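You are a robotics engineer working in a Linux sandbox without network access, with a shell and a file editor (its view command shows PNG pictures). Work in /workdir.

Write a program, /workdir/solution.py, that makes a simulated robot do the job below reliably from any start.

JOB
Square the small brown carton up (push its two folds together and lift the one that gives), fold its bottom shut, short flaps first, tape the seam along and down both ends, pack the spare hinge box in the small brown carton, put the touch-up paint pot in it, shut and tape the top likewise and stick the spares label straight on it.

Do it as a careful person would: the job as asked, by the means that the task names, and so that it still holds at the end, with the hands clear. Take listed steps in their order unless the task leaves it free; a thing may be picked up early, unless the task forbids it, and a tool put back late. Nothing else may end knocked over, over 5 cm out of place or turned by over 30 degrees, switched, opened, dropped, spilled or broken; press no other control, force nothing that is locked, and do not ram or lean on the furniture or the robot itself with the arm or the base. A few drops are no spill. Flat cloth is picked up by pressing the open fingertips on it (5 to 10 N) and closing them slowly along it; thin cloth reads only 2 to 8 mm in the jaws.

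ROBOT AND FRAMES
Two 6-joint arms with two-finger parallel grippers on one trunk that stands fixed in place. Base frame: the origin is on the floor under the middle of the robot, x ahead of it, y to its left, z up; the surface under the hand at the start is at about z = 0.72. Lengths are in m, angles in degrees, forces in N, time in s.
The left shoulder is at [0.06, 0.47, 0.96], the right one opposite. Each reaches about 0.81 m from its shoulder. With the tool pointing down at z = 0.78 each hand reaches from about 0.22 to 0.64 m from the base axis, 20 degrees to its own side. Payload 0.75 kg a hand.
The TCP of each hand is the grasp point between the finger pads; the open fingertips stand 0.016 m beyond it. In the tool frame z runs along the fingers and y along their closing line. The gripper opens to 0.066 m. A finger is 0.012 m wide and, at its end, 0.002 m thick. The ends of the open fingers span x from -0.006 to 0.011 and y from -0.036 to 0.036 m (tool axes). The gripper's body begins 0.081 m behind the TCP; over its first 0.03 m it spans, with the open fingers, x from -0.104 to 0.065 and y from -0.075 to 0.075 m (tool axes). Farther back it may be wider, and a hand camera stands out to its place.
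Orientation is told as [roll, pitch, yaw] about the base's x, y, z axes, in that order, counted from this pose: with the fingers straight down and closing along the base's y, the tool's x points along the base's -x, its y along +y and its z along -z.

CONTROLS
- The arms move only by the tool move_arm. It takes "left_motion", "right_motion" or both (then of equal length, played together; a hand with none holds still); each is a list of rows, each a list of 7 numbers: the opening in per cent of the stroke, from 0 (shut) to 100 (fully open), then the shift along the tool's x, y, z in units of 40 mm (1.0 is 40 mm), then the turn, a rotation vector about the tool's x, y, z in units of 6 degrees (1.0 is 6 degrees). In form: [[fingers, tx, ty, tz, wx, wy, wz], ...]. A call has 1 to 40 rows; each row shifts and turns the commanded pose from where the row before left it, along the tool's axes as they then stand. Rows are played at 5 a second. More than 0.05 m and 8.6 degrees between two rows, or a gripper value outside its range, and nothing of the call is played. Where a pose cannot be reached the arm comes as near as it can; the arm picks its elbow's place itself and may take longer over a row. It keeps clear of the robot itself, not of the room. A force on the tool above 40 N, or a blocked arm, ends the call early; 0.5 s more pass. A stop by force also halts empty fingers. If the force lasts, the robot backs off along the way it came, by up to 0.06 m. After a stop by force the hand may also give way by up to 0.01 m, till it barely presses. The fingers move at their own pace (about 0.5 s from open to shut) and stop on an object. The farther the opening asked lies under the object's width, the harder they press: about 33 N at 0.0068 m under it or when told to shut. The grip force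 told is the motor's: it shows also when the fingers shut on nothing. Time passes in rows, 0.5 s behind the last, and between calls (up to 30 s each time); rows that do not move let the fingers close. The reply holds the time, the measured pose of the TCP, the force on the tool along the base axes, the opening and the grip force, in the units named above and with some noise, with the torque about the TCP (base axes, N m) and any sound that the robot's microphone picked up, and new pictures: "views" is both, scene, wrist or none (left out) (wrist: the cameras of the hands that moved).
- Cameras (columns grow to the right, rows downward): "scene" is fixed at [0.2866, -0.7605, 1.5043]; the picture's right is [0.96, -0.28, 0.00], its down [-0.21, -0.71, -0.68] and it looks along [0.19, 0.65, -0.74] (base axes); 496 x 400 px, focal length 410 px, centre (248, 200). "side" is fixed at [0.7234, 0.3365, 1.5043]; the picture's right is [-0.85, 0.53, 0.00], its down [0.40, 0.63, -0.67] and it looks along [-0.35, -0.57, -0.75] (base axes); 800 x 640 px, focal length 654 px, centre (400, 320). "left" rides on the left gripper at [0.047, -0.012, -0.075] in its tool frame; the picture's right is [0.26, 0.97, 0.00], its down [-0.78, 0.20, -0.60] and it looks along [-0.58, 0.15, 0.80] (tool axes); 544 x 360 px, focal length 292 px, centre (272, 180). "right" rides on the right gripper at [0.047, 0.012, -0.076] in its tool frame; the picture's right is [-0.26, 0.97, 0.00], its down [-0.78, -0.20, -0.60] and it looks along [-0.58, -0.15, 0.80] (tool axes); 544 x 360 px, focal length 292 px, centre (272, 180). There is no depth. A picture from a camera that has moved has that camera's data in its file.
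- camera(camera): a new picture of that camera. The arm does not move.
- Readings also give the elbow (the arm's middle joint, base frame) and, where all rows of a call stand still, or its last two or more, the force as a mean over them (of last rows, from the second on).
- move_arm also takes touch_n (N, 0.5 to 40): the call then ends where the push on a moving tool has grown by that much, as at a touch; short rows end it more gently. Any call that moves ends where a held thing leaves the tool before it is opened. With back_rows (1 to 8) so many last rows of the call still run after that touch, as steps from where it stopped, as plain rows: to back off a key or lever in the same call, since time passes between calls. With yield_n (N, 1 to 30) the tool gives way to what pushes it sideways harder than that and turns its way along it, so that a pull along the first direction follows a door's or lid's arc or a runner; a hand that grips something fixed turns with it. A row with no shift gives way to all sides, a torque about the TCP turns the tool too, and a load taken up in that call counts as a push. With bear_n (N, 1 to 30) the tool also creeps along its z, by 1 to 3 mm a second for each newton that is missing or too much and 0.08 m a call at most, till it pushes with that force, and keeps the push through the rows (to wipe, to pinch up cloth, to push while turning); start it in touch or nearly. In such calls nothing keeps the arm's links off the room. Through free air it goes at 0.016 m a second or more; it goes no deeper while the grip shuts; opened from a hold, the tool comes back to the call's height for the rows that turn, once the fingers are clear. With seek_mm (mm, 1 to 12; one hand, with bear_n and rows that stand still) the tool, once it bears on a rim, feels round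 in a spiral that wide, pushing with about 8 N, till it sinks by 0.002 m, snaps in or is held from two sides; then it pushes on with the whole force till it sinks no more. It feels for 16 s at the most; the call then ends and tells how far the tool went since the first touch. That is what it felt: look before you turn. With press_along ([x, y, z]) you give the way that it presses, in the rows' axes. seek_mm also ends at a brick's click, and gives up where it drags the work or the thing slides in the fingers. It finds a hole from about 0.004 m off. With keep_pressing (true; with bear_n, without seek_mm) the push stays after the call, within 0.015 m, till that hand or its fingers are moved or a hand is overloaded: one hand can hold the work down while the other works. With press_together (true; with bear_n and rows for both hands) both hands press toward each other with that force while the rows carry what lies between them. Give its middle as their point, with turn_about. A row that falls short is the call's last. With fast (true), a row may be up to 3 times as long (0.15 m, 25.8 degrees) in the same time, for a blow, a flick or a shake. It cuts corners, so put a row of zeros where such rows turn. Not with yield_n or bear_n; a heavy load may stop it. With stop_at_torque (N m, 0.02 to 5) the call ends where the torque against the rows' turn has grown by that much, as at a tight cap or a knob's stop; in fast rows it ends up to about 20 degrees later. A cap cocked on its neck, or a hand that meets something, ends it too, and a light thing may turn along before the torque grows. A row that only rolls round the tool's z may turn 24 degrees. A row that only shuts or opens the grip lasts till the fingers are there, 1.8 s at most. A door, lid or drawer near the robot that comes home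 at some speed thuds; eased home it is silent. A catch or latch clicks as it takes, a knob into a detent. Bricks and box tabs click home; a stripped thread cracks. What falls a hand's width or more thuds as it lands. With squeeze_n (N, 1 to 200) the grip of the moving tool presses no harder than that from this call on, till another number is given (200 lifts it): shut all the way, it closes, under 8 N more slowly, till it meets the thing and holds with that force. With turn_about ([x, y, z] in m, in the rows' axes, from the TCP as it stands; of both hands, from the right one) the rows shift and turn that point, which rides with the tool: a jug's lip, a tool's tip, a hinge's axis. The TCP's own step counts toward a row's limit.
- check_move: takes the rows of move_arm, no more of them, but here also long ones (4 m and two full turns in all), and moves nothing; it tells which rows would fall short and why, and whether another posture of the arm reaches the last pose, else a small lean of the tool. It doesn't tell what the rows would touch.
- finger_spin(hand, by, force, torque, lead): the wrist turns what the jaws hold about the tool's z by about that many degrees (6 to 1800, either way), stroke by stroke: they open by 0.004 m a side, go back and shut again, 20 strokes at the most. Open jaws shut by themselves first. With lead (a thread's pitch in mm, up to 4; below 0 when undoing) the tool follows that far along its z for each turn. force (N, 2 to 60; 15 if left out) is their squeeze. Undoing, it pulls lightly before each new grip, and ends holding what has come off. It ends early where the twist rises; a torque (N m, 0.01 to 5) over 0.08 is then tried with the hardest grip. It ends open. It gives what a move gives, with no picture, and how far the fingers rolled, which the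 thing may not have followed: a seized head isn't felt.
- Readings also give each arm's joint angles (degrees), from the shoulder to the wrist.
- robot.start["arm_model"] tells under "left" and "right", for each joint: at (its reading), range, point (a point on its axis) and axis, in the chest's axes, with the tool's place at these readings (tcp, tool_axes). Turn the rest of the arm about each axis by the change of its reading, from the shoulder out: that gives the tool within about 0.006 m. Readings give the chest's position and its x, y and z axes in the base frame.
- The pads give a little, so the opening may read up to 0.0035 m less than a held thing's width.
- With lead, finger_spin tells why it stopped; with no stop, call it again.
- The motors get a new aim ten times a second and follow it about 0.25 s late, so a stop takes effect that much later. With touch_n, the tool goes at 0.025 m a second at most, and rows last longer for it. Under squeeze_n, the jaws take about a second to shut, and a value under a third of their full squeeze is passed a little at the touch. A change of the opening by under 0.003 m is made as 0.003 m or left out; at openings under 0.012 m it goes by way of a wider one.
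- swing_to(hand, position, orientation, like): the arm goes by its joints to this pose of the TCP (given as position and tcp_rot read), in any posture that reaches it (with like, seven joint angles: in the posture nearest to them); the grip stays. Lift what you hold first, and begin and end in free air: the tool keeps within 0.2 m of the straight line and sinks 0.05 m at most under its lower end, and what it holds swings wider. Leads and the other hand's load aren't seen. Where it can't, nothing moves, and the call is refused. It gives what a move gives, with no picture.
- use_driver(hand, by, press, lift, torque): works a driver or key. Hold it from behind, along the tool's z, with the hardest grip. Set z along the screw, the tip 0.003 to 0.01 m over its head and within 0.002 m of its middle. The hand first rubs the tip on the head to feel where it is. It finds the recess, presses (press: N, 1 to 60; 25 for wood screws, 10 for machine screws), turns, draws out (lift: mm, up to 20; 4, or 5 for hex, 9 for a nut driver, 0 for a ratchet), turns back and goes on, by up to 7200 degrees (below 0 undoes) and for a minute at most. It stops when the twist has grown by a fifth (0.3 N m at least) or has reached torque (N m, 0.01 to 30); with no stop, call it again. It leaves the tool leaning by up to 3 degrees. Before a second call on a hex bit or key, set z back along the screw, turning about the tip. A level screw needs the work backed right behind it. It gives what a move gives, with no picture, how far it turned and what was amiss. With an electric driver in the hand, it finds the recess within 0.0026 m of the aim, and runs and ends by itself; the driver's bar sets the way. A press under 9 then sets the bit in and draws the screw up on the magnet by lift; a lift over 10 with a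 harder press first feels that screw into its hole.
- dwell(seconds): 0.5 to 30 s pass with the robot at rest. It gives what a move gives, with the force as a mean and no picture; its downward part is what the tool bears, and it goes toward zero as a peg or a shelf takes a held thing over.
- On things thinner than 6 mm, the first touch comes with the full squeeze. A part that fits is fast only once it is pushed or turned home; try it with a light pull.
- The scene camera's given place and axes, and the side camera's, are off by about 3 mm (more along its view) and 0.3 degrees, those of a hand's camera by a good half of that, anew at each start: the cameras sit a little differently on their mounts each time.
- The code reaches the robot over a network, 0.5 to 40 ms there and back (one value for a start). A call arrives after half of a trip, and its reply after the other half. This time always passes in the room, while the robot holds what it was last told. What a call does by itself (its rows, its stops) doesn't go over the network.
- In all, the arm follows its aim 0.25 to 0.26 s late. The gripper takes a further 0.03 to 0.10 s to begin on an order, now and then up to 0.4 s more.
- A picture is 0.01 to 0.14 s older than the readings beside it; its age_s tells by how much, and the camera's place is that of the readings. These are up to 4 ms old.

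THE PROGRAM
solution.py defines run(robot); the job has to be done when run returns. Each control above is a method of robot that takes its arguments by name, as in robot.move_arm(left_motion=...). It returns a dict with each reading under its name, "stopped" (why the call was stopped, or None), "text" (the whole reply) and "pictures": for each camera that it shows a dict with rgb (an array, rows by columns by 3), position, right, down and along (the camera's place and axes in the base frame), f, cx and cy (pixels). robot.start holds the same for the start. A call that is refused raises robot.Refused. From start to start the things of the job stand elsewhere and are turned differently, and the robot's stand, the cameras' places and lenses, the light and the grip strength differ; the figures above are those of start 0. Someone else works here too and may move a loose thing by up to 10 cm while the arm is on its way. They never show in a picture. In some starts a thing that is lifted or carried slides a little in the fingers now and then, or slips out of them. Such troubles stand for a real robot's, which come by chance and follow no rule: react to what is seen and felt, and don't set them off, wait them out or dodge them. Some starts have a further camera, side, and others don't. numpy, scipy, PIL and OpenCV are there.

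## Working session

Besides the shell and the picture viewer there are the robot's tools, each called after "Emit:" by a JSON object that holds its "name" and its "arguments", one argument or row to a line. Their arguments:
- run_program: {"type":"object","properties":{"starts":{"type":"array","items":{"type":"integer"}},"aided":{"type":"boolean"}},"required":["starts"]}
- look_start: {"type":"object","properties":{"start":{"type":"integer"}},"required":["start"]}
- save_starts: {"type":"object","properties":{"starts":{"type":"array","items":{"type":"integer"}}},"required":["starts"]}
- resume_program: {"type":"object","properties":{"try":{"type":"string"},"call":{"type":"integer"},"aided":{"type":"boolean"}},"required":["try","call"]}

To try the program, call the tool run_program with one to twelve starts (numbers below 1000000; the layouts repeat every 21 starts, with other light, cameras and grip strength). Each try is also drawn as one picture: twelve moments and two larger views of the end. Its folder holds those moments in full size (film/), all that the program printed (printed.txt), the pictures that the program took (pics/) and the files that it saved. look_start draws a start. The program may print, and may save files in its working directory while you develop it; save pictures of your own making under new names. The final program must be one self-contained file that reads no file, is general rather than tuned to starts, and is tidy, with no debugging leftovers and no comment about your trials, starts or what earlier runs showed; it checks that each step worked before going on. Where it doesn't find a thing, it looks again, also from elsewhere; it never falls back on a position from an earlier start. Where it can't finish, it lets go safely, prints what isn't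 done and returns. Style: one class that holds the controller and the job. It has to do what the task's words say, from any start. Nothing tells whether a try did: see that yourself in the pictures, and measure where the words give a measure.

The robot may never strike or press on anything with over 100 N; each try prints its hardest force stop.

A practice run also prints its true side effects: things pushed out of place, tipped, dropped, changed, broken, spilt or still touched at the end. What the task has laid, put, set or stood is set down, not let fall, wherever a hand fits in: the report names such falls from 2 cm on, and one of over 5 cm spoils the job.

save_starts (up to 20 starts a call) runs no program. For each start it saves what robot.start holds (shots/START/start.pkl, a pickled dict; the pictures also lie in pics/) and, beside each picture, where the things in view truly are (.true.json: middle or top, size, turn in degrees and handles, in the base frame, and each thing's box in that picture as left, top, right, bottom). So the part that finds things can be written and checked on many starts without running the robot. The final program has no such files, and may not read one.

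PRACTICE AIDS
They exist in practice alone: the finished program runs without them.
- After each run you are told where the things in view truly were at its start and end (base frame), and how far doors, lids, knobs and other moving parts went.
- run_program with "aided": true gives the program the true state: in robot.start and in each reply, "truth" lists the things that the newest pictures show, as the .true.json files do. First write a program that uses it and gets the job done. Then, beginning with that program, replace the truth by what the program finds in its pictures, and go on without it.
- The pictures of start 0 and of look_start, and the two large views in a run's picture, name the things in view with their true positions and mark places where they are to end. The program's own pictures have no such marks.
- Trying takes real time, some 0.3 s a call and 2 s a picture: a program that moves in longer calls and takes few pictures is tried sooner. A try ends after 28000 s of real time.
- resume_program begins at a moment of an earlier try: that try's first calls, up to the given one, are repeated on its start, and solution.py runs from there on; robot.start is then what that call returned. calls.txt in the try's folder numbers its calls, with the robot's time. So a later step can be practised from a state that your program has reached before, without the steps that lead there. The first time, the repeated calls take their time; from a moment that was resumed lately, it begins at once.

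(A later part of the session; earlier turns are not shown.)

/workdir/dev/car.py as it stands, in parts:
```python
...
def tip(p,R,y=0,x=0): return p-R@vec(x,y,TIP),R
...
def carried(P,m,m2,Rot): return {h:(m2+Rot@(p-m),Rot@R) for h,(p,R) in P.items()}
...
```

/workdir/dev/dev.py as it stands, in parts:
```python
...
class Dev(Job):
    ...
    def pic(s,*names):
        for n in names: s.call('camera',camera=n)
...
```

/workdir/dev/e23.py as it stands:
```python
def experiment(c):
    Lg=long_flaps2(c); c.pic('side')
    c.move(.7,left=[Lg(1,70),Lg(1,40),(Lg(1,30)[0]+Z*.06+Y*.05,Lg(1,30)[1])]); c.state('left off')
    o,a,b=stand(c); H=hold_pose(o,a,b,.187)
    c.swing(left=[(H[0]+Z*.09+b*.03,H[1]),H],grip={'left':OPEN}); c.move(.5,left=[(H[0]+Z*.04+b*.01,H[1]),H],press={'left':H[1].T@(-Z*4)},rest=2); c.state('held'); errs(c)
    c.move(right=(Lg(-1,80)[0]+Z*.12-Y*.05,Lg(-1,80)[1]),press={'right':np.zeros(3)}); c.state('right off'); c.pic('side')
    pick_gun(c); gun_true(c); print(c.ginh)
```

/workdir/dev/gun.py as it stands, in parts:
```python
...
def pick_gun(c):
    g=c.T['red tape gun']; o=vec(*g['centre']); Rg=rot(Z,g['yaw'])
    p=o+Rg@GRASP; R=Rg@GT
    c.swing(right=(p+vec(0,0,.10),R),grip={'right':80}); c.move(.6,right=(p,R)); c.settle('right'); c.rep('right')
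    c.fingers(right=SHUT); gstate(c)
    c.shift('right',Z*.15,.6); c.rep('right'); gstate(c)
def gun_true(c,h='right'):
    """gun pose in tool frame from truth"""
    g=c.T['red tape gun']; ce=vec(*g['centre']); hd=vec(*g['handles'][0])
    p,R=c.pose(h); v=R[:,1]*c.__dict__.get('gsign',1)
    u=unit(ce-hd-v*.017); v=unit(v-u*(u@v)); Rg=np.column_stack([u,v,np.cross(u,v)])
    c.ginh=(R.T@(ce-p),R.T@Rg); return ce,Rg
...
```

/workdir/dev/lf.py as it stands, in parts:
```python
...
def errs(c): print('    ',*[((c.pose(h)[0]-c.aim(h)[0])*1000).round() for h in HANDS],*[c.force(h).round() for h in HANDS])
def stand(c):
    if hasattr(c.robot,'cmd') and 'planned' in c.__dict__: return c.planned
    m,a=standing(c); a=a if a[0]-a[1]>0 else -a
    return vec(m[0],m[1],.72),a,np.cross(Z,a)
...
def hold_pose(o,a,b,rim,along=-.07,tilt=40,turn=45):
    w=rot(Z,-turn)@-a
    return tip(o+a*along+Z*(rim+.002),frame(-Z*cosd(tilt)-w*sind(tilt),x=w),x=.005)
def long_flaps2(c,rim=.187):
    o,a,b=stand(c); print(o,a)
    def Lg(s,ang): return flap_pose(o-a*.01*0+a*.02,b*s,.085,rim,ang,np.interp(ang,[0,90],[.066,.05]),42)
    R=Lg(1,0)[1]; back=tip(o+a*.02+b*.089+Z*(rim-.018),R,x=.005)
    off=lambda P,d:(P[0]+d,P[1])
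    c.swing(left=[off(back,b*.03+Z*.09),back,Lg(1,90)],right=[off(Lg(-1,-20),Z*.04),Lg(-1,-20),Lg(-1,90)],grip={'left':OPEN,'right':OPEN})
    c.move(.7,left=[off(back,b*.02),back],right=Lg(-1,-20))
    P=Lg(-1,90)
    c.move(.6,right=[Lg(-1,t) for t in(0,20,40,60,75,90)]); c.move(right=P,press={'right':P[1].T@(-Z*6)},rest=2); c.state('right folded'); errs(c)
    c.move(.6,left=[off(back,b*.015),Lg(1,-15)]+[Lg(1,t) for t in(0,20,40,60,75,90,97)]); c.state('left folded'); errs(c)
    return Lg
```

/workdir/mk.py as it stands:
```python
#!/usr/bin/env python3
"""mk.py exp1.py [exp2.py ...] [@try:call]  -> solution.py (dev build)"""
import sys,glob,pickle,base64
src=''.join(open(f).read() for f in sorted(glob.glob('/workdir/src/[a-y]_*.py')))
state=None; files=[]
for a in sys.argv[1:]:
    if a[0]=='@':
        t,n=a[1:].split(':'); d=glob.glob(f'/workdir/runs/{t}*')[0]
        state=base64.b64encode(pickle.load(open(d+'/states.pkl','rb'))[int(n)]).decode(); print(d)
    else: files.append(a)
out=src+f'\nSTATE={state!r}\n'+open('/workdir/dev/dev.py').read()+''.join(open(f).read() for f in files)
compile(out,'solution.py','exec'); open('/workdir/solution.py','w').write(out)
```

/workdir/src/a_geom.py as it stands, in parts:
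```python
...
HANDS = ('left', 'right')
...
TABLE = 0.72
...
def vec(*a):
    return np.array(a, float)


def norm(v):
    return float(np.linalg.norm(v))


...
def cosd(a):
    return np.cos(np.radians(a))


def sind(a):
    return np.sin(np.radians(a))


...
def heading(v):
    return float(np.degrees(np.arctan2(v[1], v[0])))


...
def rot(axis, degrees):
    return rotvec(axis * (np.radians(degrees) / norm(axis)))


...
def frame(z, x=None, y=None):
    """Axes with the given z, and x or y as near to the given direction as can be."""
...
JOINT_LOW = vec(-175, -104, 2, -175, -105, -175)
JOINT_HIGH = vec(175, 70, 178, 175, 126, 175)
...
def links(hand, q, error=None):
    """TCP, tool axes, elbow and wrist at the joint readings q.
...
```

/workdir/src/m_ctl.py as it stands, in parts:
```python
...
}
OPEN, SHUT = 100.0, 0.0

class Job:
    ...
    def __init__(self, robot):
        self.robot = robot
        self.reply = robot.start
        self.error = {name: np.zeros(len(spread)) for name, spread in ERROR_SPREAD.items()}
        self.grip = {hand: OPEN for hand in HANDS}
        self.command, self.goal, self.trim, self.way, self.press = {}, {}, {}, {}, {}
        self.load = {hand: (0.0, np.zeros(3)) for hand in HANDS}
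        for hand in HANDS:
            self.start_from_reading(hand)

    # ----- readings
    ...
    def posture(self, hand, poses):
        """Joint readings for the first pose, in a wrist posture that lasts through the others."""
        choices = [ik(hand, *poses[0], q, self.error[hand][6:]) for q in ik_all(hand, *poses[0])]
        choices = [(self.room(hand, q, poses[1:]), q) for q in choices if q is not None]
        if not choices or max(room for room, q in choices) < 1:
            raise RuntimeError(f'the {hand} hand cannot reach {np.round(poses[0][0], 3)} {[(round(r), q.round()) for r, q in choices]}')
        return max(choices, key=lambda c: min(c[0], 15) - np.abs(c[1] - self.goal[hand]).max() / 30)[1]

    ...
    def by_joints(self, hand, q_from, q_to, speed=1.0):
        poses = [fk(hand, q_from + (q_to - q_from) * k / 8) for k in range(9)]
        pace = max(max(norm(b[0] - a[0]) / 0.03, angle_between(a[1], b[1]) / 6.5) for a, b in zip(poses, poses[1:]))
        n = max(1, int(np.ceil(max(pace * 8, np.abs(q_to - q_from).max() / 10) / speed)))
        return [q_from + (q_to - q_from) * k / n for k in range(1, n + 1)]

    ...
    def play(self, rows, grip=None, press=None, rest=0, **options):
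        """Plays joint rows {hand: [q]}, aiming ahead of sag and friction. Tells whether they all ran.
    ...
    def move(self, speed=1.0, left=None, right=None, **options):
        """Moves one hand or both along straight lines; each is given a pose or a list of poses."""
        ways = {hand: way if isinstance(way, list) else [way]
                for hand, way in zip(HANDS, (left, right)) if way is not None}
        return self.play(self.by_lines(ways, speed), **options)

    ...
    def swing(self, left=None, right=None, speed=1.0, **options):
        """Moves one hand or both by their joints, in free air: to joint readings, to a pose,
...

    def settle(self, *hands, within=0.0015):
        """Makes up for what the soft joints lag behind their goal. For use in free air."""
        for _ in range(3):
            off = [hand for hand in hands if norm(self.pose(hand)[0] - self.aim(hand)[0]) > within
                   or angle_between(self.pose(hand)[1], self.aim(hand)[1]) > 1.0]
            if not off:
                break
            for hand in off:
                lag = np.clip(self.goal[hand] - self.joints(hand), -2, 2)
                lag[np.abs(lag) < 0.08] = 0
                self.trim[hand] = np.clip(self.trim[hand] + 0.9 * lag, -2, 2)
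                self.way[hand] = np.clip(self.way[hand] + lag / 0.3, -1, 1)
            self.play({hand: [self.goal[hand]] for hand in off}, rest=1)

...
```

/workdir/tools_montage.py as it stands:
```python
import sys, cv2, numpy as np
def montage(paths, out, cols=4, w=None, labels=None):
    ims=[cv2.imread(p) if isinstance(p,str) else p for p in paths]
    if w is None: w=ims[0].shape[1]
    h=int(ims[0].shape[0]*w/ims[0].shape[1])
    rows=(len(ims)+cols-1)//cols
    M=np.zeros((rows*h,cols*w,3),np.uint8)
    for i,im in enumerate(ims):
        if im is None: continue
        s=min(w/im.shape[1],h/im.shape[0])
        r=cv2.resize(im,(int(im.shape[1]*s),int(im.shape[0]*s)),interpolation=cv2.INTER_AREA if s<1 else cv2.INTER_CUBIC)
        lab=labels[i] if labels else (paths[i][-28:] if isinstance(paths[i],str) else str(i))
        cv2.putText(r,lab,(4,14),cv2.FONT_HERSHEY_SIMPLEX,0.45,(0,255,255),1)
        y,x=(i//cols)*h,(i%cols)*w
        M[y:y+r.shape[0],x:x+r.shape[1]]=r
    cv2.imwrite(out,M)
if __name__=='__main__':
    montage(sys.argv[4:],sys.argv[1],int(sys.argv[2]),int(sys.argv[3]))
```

Emit:
{"name": "resume_program", "arguments": {
  "try": "036_start10",
  "call": 131,
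  "aided": true
}}

```text
start 10: the program ran to its end; ended at 290 s after 17 calls; force stops 2, the hardest at 40 N; side effects: spares carton left bottom is still touched; spares gun is still touched; spares carton back bottom is still touched; picture: runs/038_start10/film.png
truly, at the start (base frame, m): small brown carton middle [0.42, -0.015, 0.722], turned -85.0 degrees; spare hinge box middle [0.453, -0.429, 0.741], turned -104.0 degrees; small brown carton inside top [0.375, -0.019, 0.808], turned -85.0 degrees; touch-up paint pot middle [0.56, -0.414, 0.748], turned -125.0 degrees; spares label middle [0.587, 0.168, 0.795], turned -119.0 degrees; small brown carton back wall middle [0.436, -0.184, 0.732], turned to 178.0 degrees (shut 90.0, open 0.0); small brown carton back top flap middle [0.529, -0.175, 0.732], turned to 0.0 degrees (shut 90.0, open 0.0); small brown carton back bottom flap middle [0.342, -0.192, 0.732], turned to 0.0 degrees (shut 90.0, open 0.0); small brown carton left bottom flap middle [0.327, 0.012, 0.729], turned to 0.0 degrees (shut 90.0, open 0.0); small brown carton front bottom flap middle [0.326, -0.023, 0.722], turned to 0.0 degrees (shut 90.0, open 0.0); small brown carton left wall middle [0.416, 0.02, 0.729], turned to 2.0 degrees (shut 90.0, open 0.0); red tape gun middle [0.434, -0.557, 0.749], turned -1.0 degrees; small brown carton left top flap middle [0.506, 0.029, 0.729], turned to 0.0 degrees (shut 90.0, open 0.0); carton leaflet middle [0.799, -0.185, 0.853], turned -92.0 degrees; small brown carton front top flap middle [0.513, -0.006, 0.722], turned to 0.0 degrees (shut 90.0, open 0.0)
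truly, at the end (base frame, m): small brown carton middle [0.487, -0.045, 0.856], turned 42.0 degrees; spare hinge box middle [0.453, -0.429, 0.741], turned -104.0 degrees; small brown carton inside top [0.43, 0.02, 0.901], turned 42.0 degrees; touch-up paint pot middle [0.56, -0.414, 0.748], turned -125.0 degrees; spares label middle [0.587, 0.168, 0.795], turned -119.0 degrees; small brown carton left bottom flap middle [0.374, -0.031, 0.897], turned to 98.8 degrees (shut 90.0, open 0.0); red tape gun middle [0.436, -0.553, 0.886], turned -1.0 degrees; small brown carton front bottom flap middle [0.488, -0.045, 0.95], turned to -0.7 degrees (shut 90.0, open 0.0); small brown carton back bottom flap middle [0.405, 0.057, 0.907], turned to 90.3 degrees (shut 90.0, open 0.0); small brown carton back wall middle [0.377, 0.089, 0.856], turned to 92.1 degrees (shut 90.0, open 0.0); small brown carton right bottom flap middle [0.49, 0.076, 0.901], turned to 92.8 degrees (shut 90.0, open 0.0); small brown carton left top flap middle [0.341, -0.058, 0.766], turned to 0.6 degrees (shut 90.0, open 0.0); small brown carton front top flap middle [0.488, -0.045, 0.763], turned to 0.0 degrees (shut 90.0, open 0.0); small brown carton right wall middle [0.523, 0.103, 0.856], turned to 87.9 degrees (shut 90.0, open 0.0); small brown carton back top flap middle [0.379, 0.087, 0.763], turned to 4.1 degrees (shut 90.0, open 0.0); orange t-shirt middle [0.427, -0.747, 0.764], its own corners (two of the hem, then the upper outer ends) [[0.333, -0.755, 0.723], [0.437, -0.729, 0.722], [0.346, -0.876, 0.732], [0.358, -0.688, 0.721]], the middle of its top edge [0.537, -0.779, 0.725], 12% lying open
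truly, parts that move: small brown carton back wall turns from 90 (shut) to 0 (open) degrees: 178 at the start, 87.9 to 178 on the way, 92.1 at the end; small brown carton back top flap turns from 90 (shut) to 0 (open) degrees: 0 at the start, -0.6 to 15.4 on the way, 4.1 at the end; small brown carton back bottom flap turns from 90 (shut) to 0 (open) degrees: 0 at the start, -2 to 90.3 on the way, 90.3 at the end; small brown carton left bottom flap turns from 90 (shut) to 0 (open) degrees: 0 at the start, 0 to 102 on the way, 98.8 at the end; small brown carton front bottom flap turns from 90 (shut) to 0 (open) degrees: 0 at the start, -0.7 to 5.9 on the way, -0.7 at the end; small brown carton left wall turns from 90 (shut) to 0 (open) degrees: 2 at the start, 2 to 92.1 on the way, 87.9 at the end; small brown carton left top flap turns from 90 (shut) to 0 (open) degrees: 0 at the start, 0 to 0.6 on the way, 0.6 at the end; small brown carton front top flap turns from 90 (shut) to 0 (open) degrees: 0 at the start, -0.1 to 0.1 on the way, 0 at the end
[ 0.383 -0.057  0.72 ] [ 1.    -0.004  0.   ]
#133 STOP stopped in row 6 (left hand): the force on the tool passed its limit at 40 N (the readings
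#135 right folded C[0.518, -0.079, 0.86] yaw 28.0 tilt 92 wall 92 botLRFB 98 93 6 7 top 1 1 0 15
     [-2.  0. -1.] [ 25. -22.   2.] [1. 1. 2.] [ 2. -8.  6.]
#136 STOP stopped in row 6 (left hand): the force on the tool passed its limit at 40 N (the readings
#136 left folded C[0.52, -0.084, 0.86] yaw 27.0 tilt 92 wall 92 botLRFB 98 93 2 9 top 1 1 0 12
     [-0.  0. -0.] [ 29. -27.  -0.] [-3.  0.  2.] [-2. -3. -1.]
#138 left off C[0.51, -0.07, 0.856] yaw 39.0 tilt 90 wall 90 botLRFB 98 93 2 22 top 1 1 0 4
#140 held C[0.488, -0.052, 0.864] yaw 40.0 tilt 94 wall 88 botLRFB 102 93 1 90 top 1 1 0 14
     [ 1. -1. -1.] [ 24. -21.  -0.] [ 1. -2.  7.] [-1. -0. -0.]
#141 right off C[0.488, -0.045, 0.856] yaw 42.0 tilt 90 wall 88 botLRFB 99 93 -1 90 top 1 1 0 4
#143 TEXT right hand out of reach, approached as far as the arm can: row 28 (row 28: the arm can't take that pose from this posture; short by 0.006 m and 2.0 degrees)
#146  r p[ 0.371 -0.574  0.746] e[-1. -0. -1.] F[-4.  3.  4.] q[-27.  23. 145. -36. -20.  21.] o0.053
#147  gun ce[1. 0. 2.] he[2. 1. 1.] roller[ 0.574 -0.608  0.747] low 0.72 F[-6.  2.  4.] T[0.19, -0.31, 0.21]
#148  r p[ 0.371 -0.572  0.893] e[-0.  2. -4.] F[  1.  -1. -10.] q[ -27.   -9.  141. -146.  -25.  134.] o0.0215
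#148  gun ce[ 3.  1. -9.] he[5. 2. 6.] roller[ 0.574 -0.605  0.894] low 0.832 F[  1.  -1. -10.] T[-0.08, 0.25, -0.08]
(array([-0.053,  0.019,  0.038]), array([[-0.78 , -0.004, -0.626],
       [-0.005,  1.   ,  0.   ],
       [ 0.626,  0.003, -0.78 ]]))
```

```bash
cd /workdir && ls runs/038_start10/film runs/038_start10/pics; tail -18 runs/038_start10/calls.txt | head -8; python3 tools_montage.py tmp/m.png 3 520 runs/038_start10/film/0[1-5]*.png runs/037_start10/pics/*side.png 2>/dev/null
```

```text
runs/038_start10/film:
00_250s.png
01_250s.png
02_266s.png
03_266s.png
04_266s.png
05_266s.png
06_281s.png
07_281s.png
08_281s.png
09_281s.png
10_290s.png
11_290s.png

runs/038_start10/pics:
175_side.json
175_side.png
181_side.json
181_side.png
131 251.9 s move_arm
132 256.4 s move_arm
133 258.0 s move_arm
134 260.5 s move_arm
135 261.6 s move_arm
136 263.3 s move_arm
137 263.3 s camera
138 266.0 s move_arm
```

View /workdir/tmp/m.png

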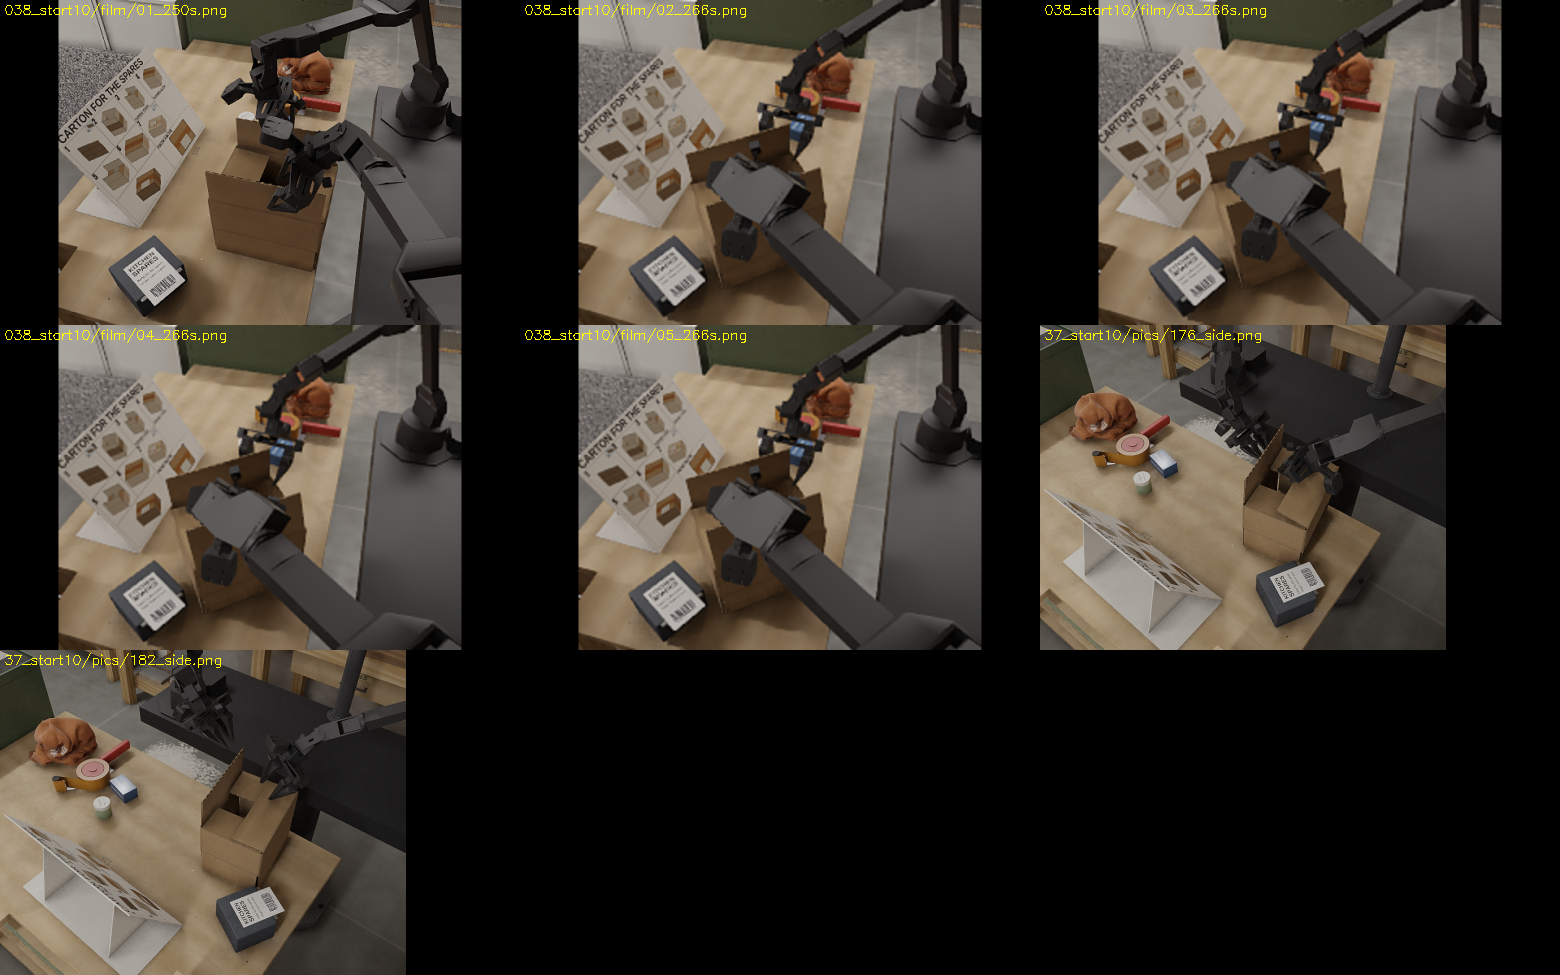

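```bash
cd /workdir && cat > dev/fold.py <<'E'
def flap_pose(o,out,half,rim,ang,r,tau):
    """fingers spread along the hinge, on the outer face of the flap whose outward direction is out; camera outward"""
    R=frame(-Z*cosd(tau)-out*sind(tau),x=out)
    p=o+Z*(rim+r*cosd(ang))+out*(half-r*sind(ang))+(out*cosd(ang)+Z*sind(ang))*.0035
    return tip(p,R,x=-.005*np.clip((90-ang-tau)/10,-1,1))
E
sed -i 's/back=tip(o+a\*.02+b\*.089+Z\*(rim-.018),R,x=.005)/back=tip(o+a*.02+b*.089+Z*(rim-.018),R,x=-.005)/' dev/lf.py
sed -i "s/    pick_gun(c)/    c.swing(right=vec(0,-8,112,0,78,-5)); pick_gun(c)/" dev/e23.py
./mk.py dev/gun.py dev/car.py dev/fold.py dev/lf.py dev/e23.py @036:131 && ./dry.py | grep ERR
```

```text
/workdir/runs/036_start10
```

Emit:
{"name": "resume_program", "arguments": {
  "try": "036_start10",
  "call": 131,
  "aided": true
}}

```text
start 10: the program ran to its end; ended at 292 s after 19 calls; force stops 1, the hardest at 40 N; side effects: spares carton back bottom is still touched; spares gun is still touched; picture: runs/039_start10/film.png
truly, at the start (base frame, m): small brown carton middle [0.42, -0.015, 0.722], turned -85.0 degrees; spare hinge box middle [0.453, -0.429, 0.741], turned -104.0 degrees; small brown carton inside top [0.375, -0.019, 0.808], turned -85.0 degrees; touch-up paint pot middle [0.56, -0.414, 0.748], turned -125.0 degrees; spares label middle [0.587, 0.168, 0.795], turned -119.0 degrees; small brown carton back wall middle [0.436, -0.184, 0.732], turned to 178.0 degrees (shut 90.0, open 0.0); small brown carton back top flap middle [0.529, -0.175, 0.732], turned to 0.0 degrees (shut 90.0, open 0.0); small brown carton back bottom flap middle [0.342, -0.192, 0.732], turned to 0.0 degrees (shut 90.0,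 open 0.0); small brown carton left bottom flap middle [0.327, 0.012, 0.729], turned to 0.0 degrees (shut 90.0, open 0.0); small brown carton front bottom flap middle [0.326, -0.023, 0.722], turned to 0.0 degrees (shut 90.0, open 0.0); small brown carton left wall middle [0.416, 0.02, 0.729], turned to 2.0 degrees (shut 90.0, open 0.0); red tape gun middle [0.434, -0.557, 0.749], turned -1.0 degrees; small brown carton left top flap middle [0.506, 0.029, 0.729], turned to 0.0 degrees (shut 90.0, open 0.0); carton leaflet middle [0.799, -0.185, 0.853], turned -92.0 degrees; small brown carton front top flap middle [0.513, -0.006, 0.722], turned to 0.0 degrees (shut 90.0, open 0.0)
truly, at the end (base frame, m): small brown carton middle [0.377, -0.065, 0.856], turned 0.0 degrees; spare hinge box middle [0.453, -0.429, 0.741], turned -104.0 degrees; small brown carton inside top [0.377, 0.022, 0.901], turned 0.0 degrees; touch-up paint pot middle [0.56, -0.414, 0.748], turned -125.0 degrees; spares label middle [0.587, 0.168, 0.795], turned -119.0 degrees; small brown carton left bottom flap middle [0.301, 0.021, 0.897], turned to 98.1 degrees (shut 90.0, open 0.0); small brown carton back bottom flap middle [0.383, 0.066, 0.907], turned to 90.4 degrees (shut 90.0, open 0.0); small brown carton left wall middle [0.258, 0.022, 0.856], turned to 87.9 degrees (shut 90.0, open 0.0); red tape gun middle [0.435, -0.555, 0.885], turned -2.0 degrees; small brown carton front bottom flap middle [0.377, -0.064, 0.95], turned to 1.2 degrees (shut 90.0, open 0.0); small brown carton back wall middle [0.383, 0.109, 0.856], turned to 92.1 degrees (shut 90.0, open 0.0); small brown carton right bottom flap middle [0.459, 0.023, 0.901], turned to 93.0 degrees (shut 90.0, open 0.0); small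 brown carton left top flap middle [0.259, 0.022, 0.766], turned to 1.2 degrees (shut 90.0, open 0.0); small brown carton back top flap middle [0.383, 0.107, 0.763], turned to 2.0 degrees (shut 90.0, open 0.0); small brown carton front top flap middle [0.377, -0.063, 0.763], turned to 2.6 degrees (shut 90.0, open 0.0); small brown carton right wall middle [0.502, 0.022, 0.856], turned to 87.9 degrees (shut 90.0, open 0.0)
truly, parts that move: small brown carton back wall turns from 90 (shut) to 0 (open) degrees: 178 at the start, 92 to 178 on the way, 92.1 at the end; small brown carton back top flap turns from 90 (shut) to 0 (open) degrees: 0 at the start, -0.6 to 4.3 on the way, 2 at the end; small brown carton back bottom flap turns from 90 (shut) to 0 (open) degrees: 0 at the start, -0.6 to 90.4 on the way, 90.4 at the end; small brown carton left bottom flap turns from 90 (shut) to 0 (open) degrees: 0 at the start, 0 to 98.4 on the way, 98.1 at the end; small brown carton front bottom flap turns from 90 (shut) to 0 (open) degrees: 0 at the start, 0 to 1.4 on the way, 1.2 at the end; small brown carton left wall turns from 90 (shut) to 0 (open) degrees: 2 at the start, 2 to 88 on the way, 87.9 at the end; small brown carton left top flap turns from 90 (shut) to 0 (open) degrees: 0 at the start, 0 to 1.2 on the way, 1.2 at the end; small brown carton front top flap turns from 90 (shut) to 0 (open) degrees: 0 at the start, -0.2 to 2.6 on the way, 2.6 at the end
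[ 0.383 -0.057  0.72 ] [ 1.    -0.004  0.   ]
#133 STOP stopped in row 4 (left hand): the force on the tool passed its limit at 40 N (the readings
#135 right folded C[0.378, -0.083, 0.856] yaw 0.0 tilt 90 wall 88 botLRFB 98 93 1 1 top 1 1 0 1
     [ 0.  2. -1.] [ 1. -0. -3.] [-0. -1.  0.] [-1. -0.  2.]
#136 left folded C[0.378, -0.061, 0.856] yaw 0.0 tilt 90 wall 88 botLRFB 98 93 1 49 top 1 0 0 4
     [2. 1. 6.] [-1. -1. -5.] [ 1. -2.  7.] [ 1. -0.  1.]
#138 left off C[0.377, -0.061, 0.856] yaw 0.0 tilt 90 wall 88 botLRFB 98 93 1 42 top 1 0 0 4
#140 held C[0.377, -0.064, 0.856] yaw 0.0 tilt 90 wall 88 botLRFB 98 93 1 90 top 1 0 2 3
     [1. 3. 1.] [-2. -1. -7.] [-2.  1. 12.] [-1. -1.  1.]
#141 right off C[0.377, -0.064, 0.856] yaw 0.0 tilt 90 wall 88 botLRFB 98 93 1 90 top 1 0 2 2
#148  r p[ 0.37  -0.574  0.746] e[-1.  0. -1.] F[-2.  1.  4.] q[ -27.   23.  145.  145.   19. -159.] o0.053
#149  gun ce[ 0.  2. -0.] he[1. 0. 0.] roller[ 0.573 -0.615  0.749] low 0.72 F[-3.  2.  5.] T[0.16, -0.02, 0.16]
#150  r p[ 0.37  -0.572  0.893] e[-1.  2. -4.] F[  2.   0. -10.] q[-28.  -9. 141.  37.  25. -48.] o0.0217
#150  gun ce[  2.   1. -10.] he[4. 2. 5.] roller[ 0.572 -0.61   0.894] low 0.829 F[  2.   0. -10.] T[-0.11, 0.3, -0.11]
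(array([-0.051,  0.019,  0.039]), array([[-0.773, -0.006, -0.634],
       [-0.008,  1.   ,  0.   ],
       [ 0.634,  0.005, -0.773]]))
```

```bash
cd /workdir && cat > tmp/q.py <<'E'
import pickle,sys,numpy as np
np.set_printoptions(precision=1,suppress=True,linewidth=200)
S=pickle.load(open(sys.argv[1]+'/states.pkl','rb'))
for n in map(int,sys.argv[2:]):
    d=pickle.loads(S[n]); print(n,d['goal']['left'],d['goal']['right'],d['T']['C']['centre'],d['command']['left'][0]*1000)
E
python3 tmp/q.py runs/039_start10 132 133 134; python3 tmp/q.py runs/038_start10 132 133 134;  python3 tools_montage.py tmp/m.png 2 600 runs/039_start10/film/0[2]*.png runs/039_start10/pics/17*side.png
```

```text
132 [  36.8   17.2   91.  -137.1  -53.   108.6] [ 22.7   5.5 101.5  48.3  60.7 -79.2] [0.375, -0.117, 0.884] [399.7  81.  993.5]
133 [  37.    16.1   92.2 -128.5  -47.7  103.4] [ 22.4   6.  104.9  51.   58.1 -83.3] [0.373, -0.128, 0.873] [ 409.    62.6 1007.7]
134 [  37.    16.1   92.2 -128.5  -47.7  103.4] [ 33.2  19.3 100.3  54.5  45.  -82.6] [0.378, -0.083, 0.856] [ 409.    62.6 1007.7]
132 [ 36.8  17.2  91.   42.9  51.8 108.6] [ 22.7   5.5 101.5  48.3  60.7 100.8] [0.511, -0.098, 0.891] [405.1  78.4 996. ]
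133 [38.  18.2 93.4 51.9 43.8 93.2] [ 22.3   6.6 106.1  51.8  56.7  95.4] [0.516, -0.109, 0.881] [412.1  57.3 983.2]
134 [38.  18.2 93.4 51.9 43.8 93.2] [ 33.2  19.3 100.3  54.5  45.   97.4] [0.519, -0.077, 0.866] [412.1  57.3 983.2]
```

View /workdir/tmp/m.png

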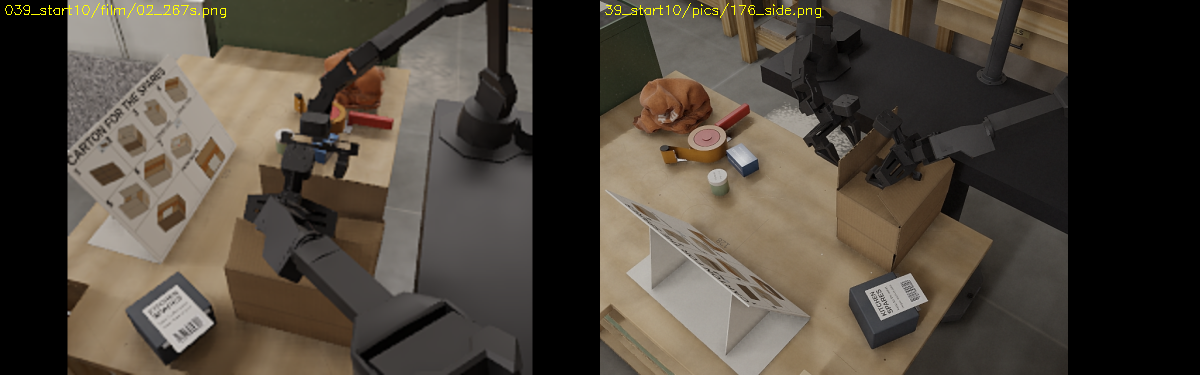

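```bash
cd /workdir
cat > src/c_body.py <<'E'


# ------------------------------------------------------------------ clearance

def hand_balls(opening):
    """Balls (x, y, z, radius) in the tool's axes that cover the gripper."""
    balls = [(0.047, 0, -0.08, 0.028), (-0.07, 0, -0.135, 0.048), (0, 0, -0.15, 0.045), (0, 0, -0.2, 0.05),
             (0, 0, -0.095, 0.035)]
    for side in (1, -1):
        y = side * opening / 2
        balls += [(0, y + side * 0.002, 0.011, 0.006), (0, y + side * 0.007, -0.008, 0.013),
                  (0, y + side * 0.014, -0.04, 0.024), (0, side * 0.05, -0.09, 0.035)]
    return np.array(balls)


def arm_balls(hand, q, error, on_tool):
    p, R, elbow, wrist = links(hand, q, error)
    forearm = [(*(wrist + (elbow - wrist) * k), 0.048) for k in (0.25, 0.5, 0.75, 1.0)]
    return np.vstack([np.column_stack([p + on_tool[:, :3] @ R.T, on_tool[:, 3]]), forearm])


def block(centre, size, yaw=0.0):
    """An obstacle: its middle, its half sizes and its axes."""
    return np.asarray(centre, float), np.asarray(size, float) / 2, rot(Z, yaw)


def gap_to_blocks(balls, blocks):
    gap = 1.0
    for centre, half, R in blocks:
        d = np.abs((balls[:, :3] - centre) @ R) - half
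        gap = min(gap, (np.linalg.norm(np.maximum(d, 0), axis=1) + np.minimum(d.max(1), 0) - balls[:, 3]).min())
    return gap


def gap_between(a, b):
    return (np.linalg.norm(a[:, None, :3] - b[None, :, :3], axis=2) - a[:, None, 3] - b[None, :, 3]).min()


# The table, the robot's plinth, its two arm columns and the mast between them.
FIXTURES = [block((0.5, 0, TABLE - 0.5), (3, 3, 1)), block((-0.025, 0, 0.73), (0.4, 1.3, 0.2)),
            block((0.06, 0.47, 0.9), (0.11, 0.11, 0.2)), block((0.06, -0.47, 0.9), (0.11, 0.11, 0.2)),
            block((0.0, 0, 1.2), (0.08, 0.08, 0.9))]
E
python3 - <<'E'
s=open('/workdir/src/m_ctl.py').read()
s=s.replace("""        self.load = {hand: (0.0, np.zeros(3)) for hand in HANDS}
""","""        self.load = {hand: (0.0, np.zeros(3)) for hand in HANDS}
        self.carried = {hand: np.zeros((0, 4)) for hand in HANDS}
        self.blocks = {}
""")
s=s.replace('''    def settle(self''','''    def balls(self, hand, q):
        return arm_balls(hand, q, self.error[hand][6:], np.vstack([hand_balls(0.066), self.carried[hand]]))

    def clearance(self, hand, q, other=None):
        """The least gap between this arm at joint readings q and the room, the things and the other arm."""
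        other_hand = HANDS[hand == 'left']
        balls = self.balls(hand, q)
        return min(gap_to_blocks(balls, FIXTURES + list(self.blocks.values())),
                   gap_between(balls, self.balls(other_hand, self.goal[other_hand] if other is None else other)))

    def route(self, hand, q_to):
        """Joint readings by way of which the arm gets to q_to with room to spare; or None."""
        q_from = self.goal[hand]
        ends = [(q, self.clearance(hand, q)) for q in (q_from, q_to)]

        def free(a, b):
            n = int(np.abs(b - a).max() / 4) + 2
            for k in sorted(range(1, n), key=lambda k: k % 4):
                q = a + (b - a) * k / n
                need = min([0.03] + [gap - 0.004 + 0.001 * np.abs(q - end).max() for end, gap in ends])
                if self.clearance(hand, q) < need:
                    return False
            return True

        def raised(q, by):
            return np.clip(q + vec(-0.4 * by * np.sign(q[0]), -by, 0, 0, 0, 0), JOINT_LOW + 2, JOINT_HIGH - 2)

        ways = [[]] + [[raised((q_from + q_to) / 2, by)] for by in (10, 20, 35)]
        ways += [[raised(q_from, by), raised(q_to, by)] for by in (10, 20, 35, 50)]
        ways += [[vec(*PARK[:3], *q_from[3:]), vec(*PARK[:3], *q_to[3:])],
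                 [raised(q_from, 20), vec(*PARK[:3], *q_from[3:]), vec(*PARK[:3], *q_to[3:]), raised(q_to, 20)]]
        random = np.random.default_rng(0)
        ways += [[raised(q + random.normal(size=6) * vec(12, 8, 15, 25, 25, 25), 20) for q in (q_from, q_to)]
                 for _ in range(150)]
        for way in ways:
            stops = [q_from] + way + [q_to]
            if all(free(a, b) for a, b in zip(stops, stops[1:])):
                return stops
        return None

    def travel(self, left=None, right=None, speed=1.2, **options):
        """Like swing, but round whatever is in the way; one arm after the other."""
        targets = {hand: to if isinstance(to, np.ndarray) else self.posture(hand, to if isinstance(to, list) else [to])
                   for hand, to in zip(HANDS, (left, right)) if to is not None}
        grip = options.pop('grip', {})
        for hand in sorted(targets, key=lambda hand: -self.clearance(hand, targets[hand])):
            stops = self.route(hand, targets[hand])
            if stops is None:
                raise RuntimeError(f'the {hand} arm finds no free way')
            self.trim[hand] = np.zeros(6)
            rows = [q for a, b in zip(stops, stops[1:]) for q in self.by_joints(hand, a, b, speed)]
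            if not self.play({hand: rows}, grip={hand: grip.get(hand, self.grip[hand])}, **options):
                raise RuntimeError(f'the {hand} arm was stopped on its way')

    def settle(self''')
s=s.replace("OPEN, SHUT = 100.0, 0.0","PARK = vec(15, -25, 100, 0, 90, 0)\nOPEN, SHUT = 100.0, 0.0")
open('/workdir/src/m_ctl.py','w').write(s)
s=open('/workdir/dev/lf.py').read()
s=s.replace("    c.swing(left=[off(back,b*.03+Z*.09)","    c.blocks['carton']=block(o+Z*.137,(.245,.175,.275),heading(a)); c.travel(left=[off(back,b*.04+Z*.04)").replace("right=[off(Lg(-1,-20),Z*.04)","right=[off(Lg(-1,-20),Z*.02-b*.02)")
open('/workdir/dev/lf.py','w').write(s)
E
cat > dev/e23.py <<'E'
def experiment(c):
    Lg=long_flaps2(c)
    c.move(.7,left=[Lg(1,70),Lg(1,40),(Lg(1,30)[0]+Z*.04+Y*.02,Lg(1,30)[1])]); c.state('left off')
    o,a,b=stand(c); H=hold_pose(o,a,b,.187)
    c.move(left=(H[0]+Z*.08+b*.03,H[1]),grip={'left':OPEN}); c.move(.5,left=[(H[0]+Z*.04+b*.01,H[1]),H],press={'left':H[1].T@(-Z*4)},rest=2); c.state('held'); errs(c)
    c.move(right=(Lg(-1,80)[0]+Z*.08-Y*.08,Lg(-1,80)[1]),press={'right':np.zeros(3)}); c.state('right off'); c.pic('side')
    c.travel(right=vec(0,-8,112,0,78,-5)); pick_gun(c); gun_true(c); print(c.ginh)
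E
./mk.py dev/gun.py dev/car.py dev/fold.py dev/lf.py dev/e23.py @036:131 && time ./dry.py | grep ERR
```

```text
/workdir/runs/036_start10
ERROR ['experiment:803', 'move:479', 'by_lines:426'] RuntimeError('the left wrist would flip over at [ 0.336 -0.005  1.006]')
real	0m0.556s
user	0m0.648s
sys	0m0.040s
```

```bash
cd /workdir && sed -i "s/c.move(left=(H\[0\]+Z\*.08+b\*.03,H\[1\]),grip={'left':OPEN})/c.blocks['carton']=block(o+Z*.125,(.245,.175,.25),heading(a)); c.travel(left=[(H[0]+Z*.09+b*.03,H[1]),H],grip={'left':OPEN})/" dev/e23.py; ./mk.py dev/gun.py dev/car.py dev/fold.py dev/lf.py dev/e23.py @036:131 && time ./dry.py | grep ERR
```

```text
/workdir/runs/036_start10
real	0m0.644s
user	0m0.776s
sys	0m0.067s
```

Emit:
{"name": "resume_program", "arguments": {
  "try": "036_start10",
  "call": 131,
  "aided": true
}}

```text
start 10: the program ran to its end; ended at 275 s after 8 calls; force stops 0; side effects: none; picture: runs/040_start10/film.png
truly, at the start (base frame, m): small brown carton middle [0.42, -0.015, 0.722], turned -85.0 degrees; spare hinge box middle [0.453, -0.429, 0.741], turned -104.0 degrees; small brown carton inside top [0.375, -0.019, 0.808], turned -85.0 degrees; touch-up paint pot middle [0.56, -0.414, 0.748], turned -125.0 degrees; spares label middle [0.587, 0.168, 0.795], turned -119.0 degrees; small brown carton back wall middle [0.436, -0.184, 0.732], turned to 178.0 degrees (shut 90.0, open 0.0); small brown carton back top flap middle [0.529, -0.175, 0.732], turned to 0.0 degrees (shut 90.0, open 0.0); small brown carton back bottom flap middle [0.342, -0.192, 0.732], turned to 0.0 degrees (shut 90.0, open 0.0); small brown carton left bottom flap middle [0.327, 0.012, 0.729], turned to 0.0 degrees (shut 90.0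, open 0.0); small brown carton front bottom flap middle [0.326, -0.023, 0.722], turned to 0.0 degrees (shut 90.0, open 0.0); small brown carton left wall middle [0.416, 0.02, 0.729], turned to 2.0 degrees (shut 90.0, open 0.0); red tape gun middle [0.434, -0.557, 0.749], turned -1.0 degrees; small brown carton left top flap middle [0.506, 0.029, 0.729], turned to 0.0 degrees (shut 90.0, open 0.0); carton leaflet middle [0.799, -0.185, 0.853], turned -92.0 degrees; small brown carton front top flap middle [0.513, -0.006, 0.722], turned to 0.0 degrees (shut 90.0, open 0.0)
truly, at the end (base frame, m): small brown carton middle [0.385, -0.008, 0.856], turned 0.0 degrees; spare hinge box middle [0.453, -0.429, 0.741], turned -104.0 degrees; small brown carton inside top [0.385, 0.079, 0.901], turned 0.0 degrees; touch-up paint pot middle [0.56, -0.414, 0.748], turned -125.0 degrees; spares label middle [0.587, 0.168, 0.795], turned -119.0 degrees; small brown carton front bottom flap middle [0.385, -0.007, 0.95], turned to 1.1 degrees (shut 90.0, open 0.0); small brown carton front top flap middle [0.385, -0.007, 0.763], turned to 1.2 degrees (shut 90.0, open 0.0); small brown carton right bottom flap middle [0.467, 0.081, 0.901], turned to 92.5 degrees (shut 90.0, open 0.0); small brown carton right wall middle [0.51, 0.079, 0.856], turned to 87.7 degrees (shut 90.0, open 0.0); small brown carton left bottom flap middle [0.309, 0.077, 0.897], turned to 97.6 degrees (shut 90.0, open 0.0); small brown carton right top flap middle [0.509, 0.079, 0.767], turned to 0.7 degrees (shut 90.0, open 0.0); small brown carton left wall middle [0.266, 0.078, 0.856], turned to 87.7 degrees (shut 90.0, open 0.0); small brown carton left top flap middle [0.267, 0.078, 0.767], turned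 to 0.6 degrees (shut 90.0, open 0.0); small brown carton back bottom flap middle [0.391, 0.165, 0.95], turned to 1.1 degrees (shut 90.0, open 0.0); small brown carton back wall middle [0.391, 0.165, 0.856], turned to 92.3 degrees (shut 90.0, open 0.0); small brown carton back top flap middle [0.391, 0.164, 0.763], turned to 1.7 degrees (shut 90.0, open 0.0)
truly, parts that move: small brown carton back wall turns from 90 (shut) to 0 (open) degrees: 178 at the start, 88.4 to 178 on the way, 92.3 at the end; small brown carton back top flap turns from 90 (shut) to 0 (open) degrees: 0 at the start, -0.6 to 12.7 on the way, 1.7 at the end; small brown carton back bottom flap turns from 90 (shut) to 0 (open) degrees: 0 at the start, 0 to 1.1 on the way, 1.1 at the end; small brown carton left bottom flap turns from 90 (shut) to 0 (open) degrees: 0 at the start, 0 to 98.4 on the way, 97.6 at the end; small brown carton front bottom flap turns from 90 (shut) to 0 (open) degrees: 0 at the start, 0 to 1.6 on the way, 1.1 at the end; small brown carton left wall turns from 90 (shut) to 0 (open) degrees: 2 at the start, 2 to 91.6 on the way, 87.7 at the end; small brown carton left top flap turns from 90 (shut) to 0 (open) degrees: 0 at the start, 0 to 0.6 on the way, 0.6 at the end; small brown carton front top flap turns from 90 (shut) to 0 (open) degrees: 0 at the start, -0.1 to 9.8 on the way, 1.2 at the end
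[ 0.383 -0.057  0.72 ] [ 1.    -0.004  0.   ]
#136 right folded C[0.38, -0.115, 0.856] yaw 0.0 tilt 90 wall 88 botLRFB 98 93 2 0 top 1 1 0 6
     [25. 26. -7.] [ 24. -33.  -7.] [-1. 14.  1.] [  2. -16.   9.]
#137 STOP stopped in row 15 (left hand): the arm was blocked (hand on something outside); the comman
#137 left folded C[0.393, -0.113, 0.843] yaw -4.0 tilt 71 wall 88 botLRFB 98 93 2 0 top 1 1 10 1
     [-0.  0.  0.] [ 29. -50. -23.] [-2.  1.  0.] [ 3. -0.  2.]
#138 left off C[0.387, -0.105, 0.846] yaw 0.0 tilt 68 wall 92 botLRFB 98 93 1 0 top 1 1 2 1
#139 TEXT left hand out of reach, approached as far as the arm can: row 12 (row 12: the arm can't take that pose from this posture; short by 0.007 m and 2.0 degrees)
ERROR ['experiment:803', 'travel:548'] RuntimeError('the left arm was stopped on its way')
```

```bash
cd /workdir && cat > dev/e24.py <<'E'
def experiment(c):
    o,a,b=stand(c); P=flap_pose(o+a*.02,-b,.085,.187,0,.066,42)
    for d in(0,.008,.016,.024,.034,.046):
        c.move(.4,right=(P[0]+b*d,P[1])); c.state(d); errs(c)
        if d==.024: c.pic('side')
E
sed -n 131,137p runs/040_start10/calls.txt; ./mk.py dev/gun.py dev/car.py dev/fold.py dev/lf.py dev/e24.py @040:134
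```

```text
131 251.9 s move_arm
132 255.6 s move_arm
133 261.0 s move_arm
134 262.3 s move_arm
135 264.8 s move_arm
136 266.0 s move_arm
137 269.3 s move_arm
/workdir/runs/040_start10
```

Emit:
{"name": "resume_program", "arguments": {
  "try": "040_start10",
  "call": 134,
  "aided": true
}}

```text
start 10: the program ran to its end; ended at 267 s after 7 calls; force stops 0; side effects: spares carton back is still touched; spares carton front bottom is still touched; picture: runs/041_start10/film.png
truly, at the start (base frame, m): small brown carton middle [0.42, -0.015, 0.722], turned -85.0 degrees; spare hinge box middle [0.453, -0.429, 0.741], turned -104.0 degrees; small brown carton inside top [0.375, -0.019, 0.808], turned -85.0 degrees; touch-up paint pot middle [0.56, -0.414, 0.748], turned -125.0 degrees; spares label middle [0.587, 0.168, 0.795], turned -119.0 degrees; small brown carton back wall middle [0.436, -0.184, 0.732], turned to 178.0 degrees (shut 90.0, open 0.0); small brown carton back top flap middle [0.529, -0.175, 0.732], turned to 0.0 degrees (shut 90.0, open 0.0); small brown carton back bottom flap middle [0.342, -0.192, 0.732], turned to 0.0 degrees (shut 90.0, open 0.0); small brown carton left bottom flap middle [0.327, 0.012, 0.729], turned to 0.0 degrees (shut 90.0, open 0.0); small brown carton front bottom flap middle [0.326, -0.023, 0.722], turned to 0.0 degrees (shut 90.0, open 0.0); small brown carton left wall middle [0.416, 0.02, 0.729], turned to 2.0 degrees (shut 90.0, open 0.0); red tape gun middle [0.434, -0.557, 0.749], turned -1.0 degrees; small brown carton left top flap middle [0.506, 0.029, 0.729], turned to 0.0 degrees (shut 90.0, open 0.0); carton leaflet middle [0.799, -0.185, 0.853], turned -92.0 degrees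; small brown carton front top flap middle [0.513, -0.006, 0.722], turned to 0.0 degrees (shut 90.0, open 0.0)
truly, at the end (base frame, m): small brown carton middle [0.38, -0.136, 0.906], turned 0.0 degrees; spare hinge box middle [0.453, -0.429, 0.741], turned -104.0 degrees; small brown carton inside top [0.38, -0.04, 0.92], turned 0.0 degrees; touch-up paint pot middle [0.56, -0.414, 0.748], turned -125.0 degrees; spares label middle [0.587, 0.168, 0.795], turned -119.0 degrees; small brown carton front bottom flap middle [0.38, -0.101, 0.993], turned to 6.1 degrees (shut 90.0, open 0.0); small brown carton back bottom flap middle [0.387, 0.059, 0.938], turned to 0.1 degrees (shut 90.0, open 0.0); small brown carton back wall middle [0.387, 0.028, 0.849], turned to 92.1 degrees (shut 90.0, open 0.0); small brown carton right bottom flap middle [0.462, -0.039, 0.919], turned to 93.1 degrees (shut 90.0, open 0.0); small brown carton right wall middle [0.505, -0.055, 0.878], turned to 87.9 degrees (shut 90.0, open 0.0); small brown carton left bottom flap middle [0.304, -0.042, 0.916], turned to 98.3 degrees (shut 90.0, open 0.0); small brown carton back top flap middle [0.387, -0.004, 0.761], turned to 0.6 degrees (shut 90.0, open 0.0); small brown carton front top flap middle [0.38, -0.167, 0.818], turned to -0.1 degrees (shut 90.0, open 0.0); small brown carton left wall middle [0.261, -0.053, 0.878], turned to 87.9 degrees (shut 90.0, open 0.0); small brown carton right top flap middle [0.504, -0.085, 0.793], turned to 1.0 degrees (shut 90.0, open 0.0); small brown carton left top flap middle [0.262, -0.083, 0.793], turned to 0.6 degrees (shut 90.0, open 0.0)
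truly, parts that move: small brown carton back wall turns from 90 (shut) to 0 (open) degrees: 178 at the start, 92.1 to 178 on the way, 92.1 at the end; small brown carton back top flap turns from 90 (shut) to 0 (open) degrees: 0 at the start, -0.8 to 0.6 on the way, 0.6 at the end; small brown carton back bottom flap turns from 90 (shut) to 0 (open) degrees: 0 at the start, 0 to 0.1 on the way, 0.1 at the end; small brown carton left bottom flap turns from 90 (shut) to 0 (open) degrees: 0 at the start, 0 to 98.4 on the way, 98.3 at the end; small brown carton front bottom flap turns from 90 (shut) to 0 (open) degrees: 0 at the start, 0 to 6.2 on the way, 6.1 at the end; small brown carton left wall turns from 90 (shut) to 0 (open) degrees: 2 at the start, 2 to 87.9 on the way, 87.9 at the end; small brown carton left top flap turns from 90 (shut) to 0 (open) degrees: 0 at the start, 0 to 0.6 on the way, 0.6 at the end; small brown carton front top flap turns from 90 (shut) to 0 (open) degrees: 0 at the start, -0.1 to 0 on the way, -0.1 at the end
#135 0 C[0.379, -0.143, 0.856] yaw 0.0 tilt 90 wall 88 botLRFB 98 93 1 0 top 1 1 0 -1
     [-3. -2.  0.] [-1. -2.  4.] [-7.  5.  1.] [-7. -3. -1.]
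#136 0.008 C[0.378, -0.142, 0.857] yaw 0.0 tilt 90 wall 88 botLRFB 98 93 2 0 top 1 1 0 0
     [-2. -1.  0.] [ 1. -6.  4.] [-6.  6.  2.] [-7. -5. -1.]
#137 0.016 C[0.378, -0.14, 0.859] yaw 0.0 tilt 91 wall 88 botLRFB 98 93 4 0 top 1 1 0 0
     [0. 1. 0.] [ 2. -7.  4.] [-5.  5.  1.] [-7. -6. -0.]
#138 0.024 C[0.379, -0.14, 0.868] yaw 0.0 tilt 94 wall 88 botLRFB 98 93 6 0 top 1 1 0 -1
     [ 2.  2. -0.] [ 3. -9.  4.] [-5.  7.  1.] [-7. -7.  0.]
#140 0.034 C[0.379, -0.14, 0.892] yaw 0.0 tilt 103 wall 88 botLRFB 98 93 6 0 top 1 1 0 -1
     [ 4.  4. -0.] [ 6. -9.  5.] [-4.  8.  1.] [-8. -8. -0.]
#141 0.046 C[0.38, -0.136, 0.906] yaw 0.0 tilt 109 wall 88 botLRFB 98 93 6 0 top 1 1 0 1
     [ 7.  7. -2.] [ 10. -13.   6.] [-3.  9.  0.] [ -8. -10.   3.]
```

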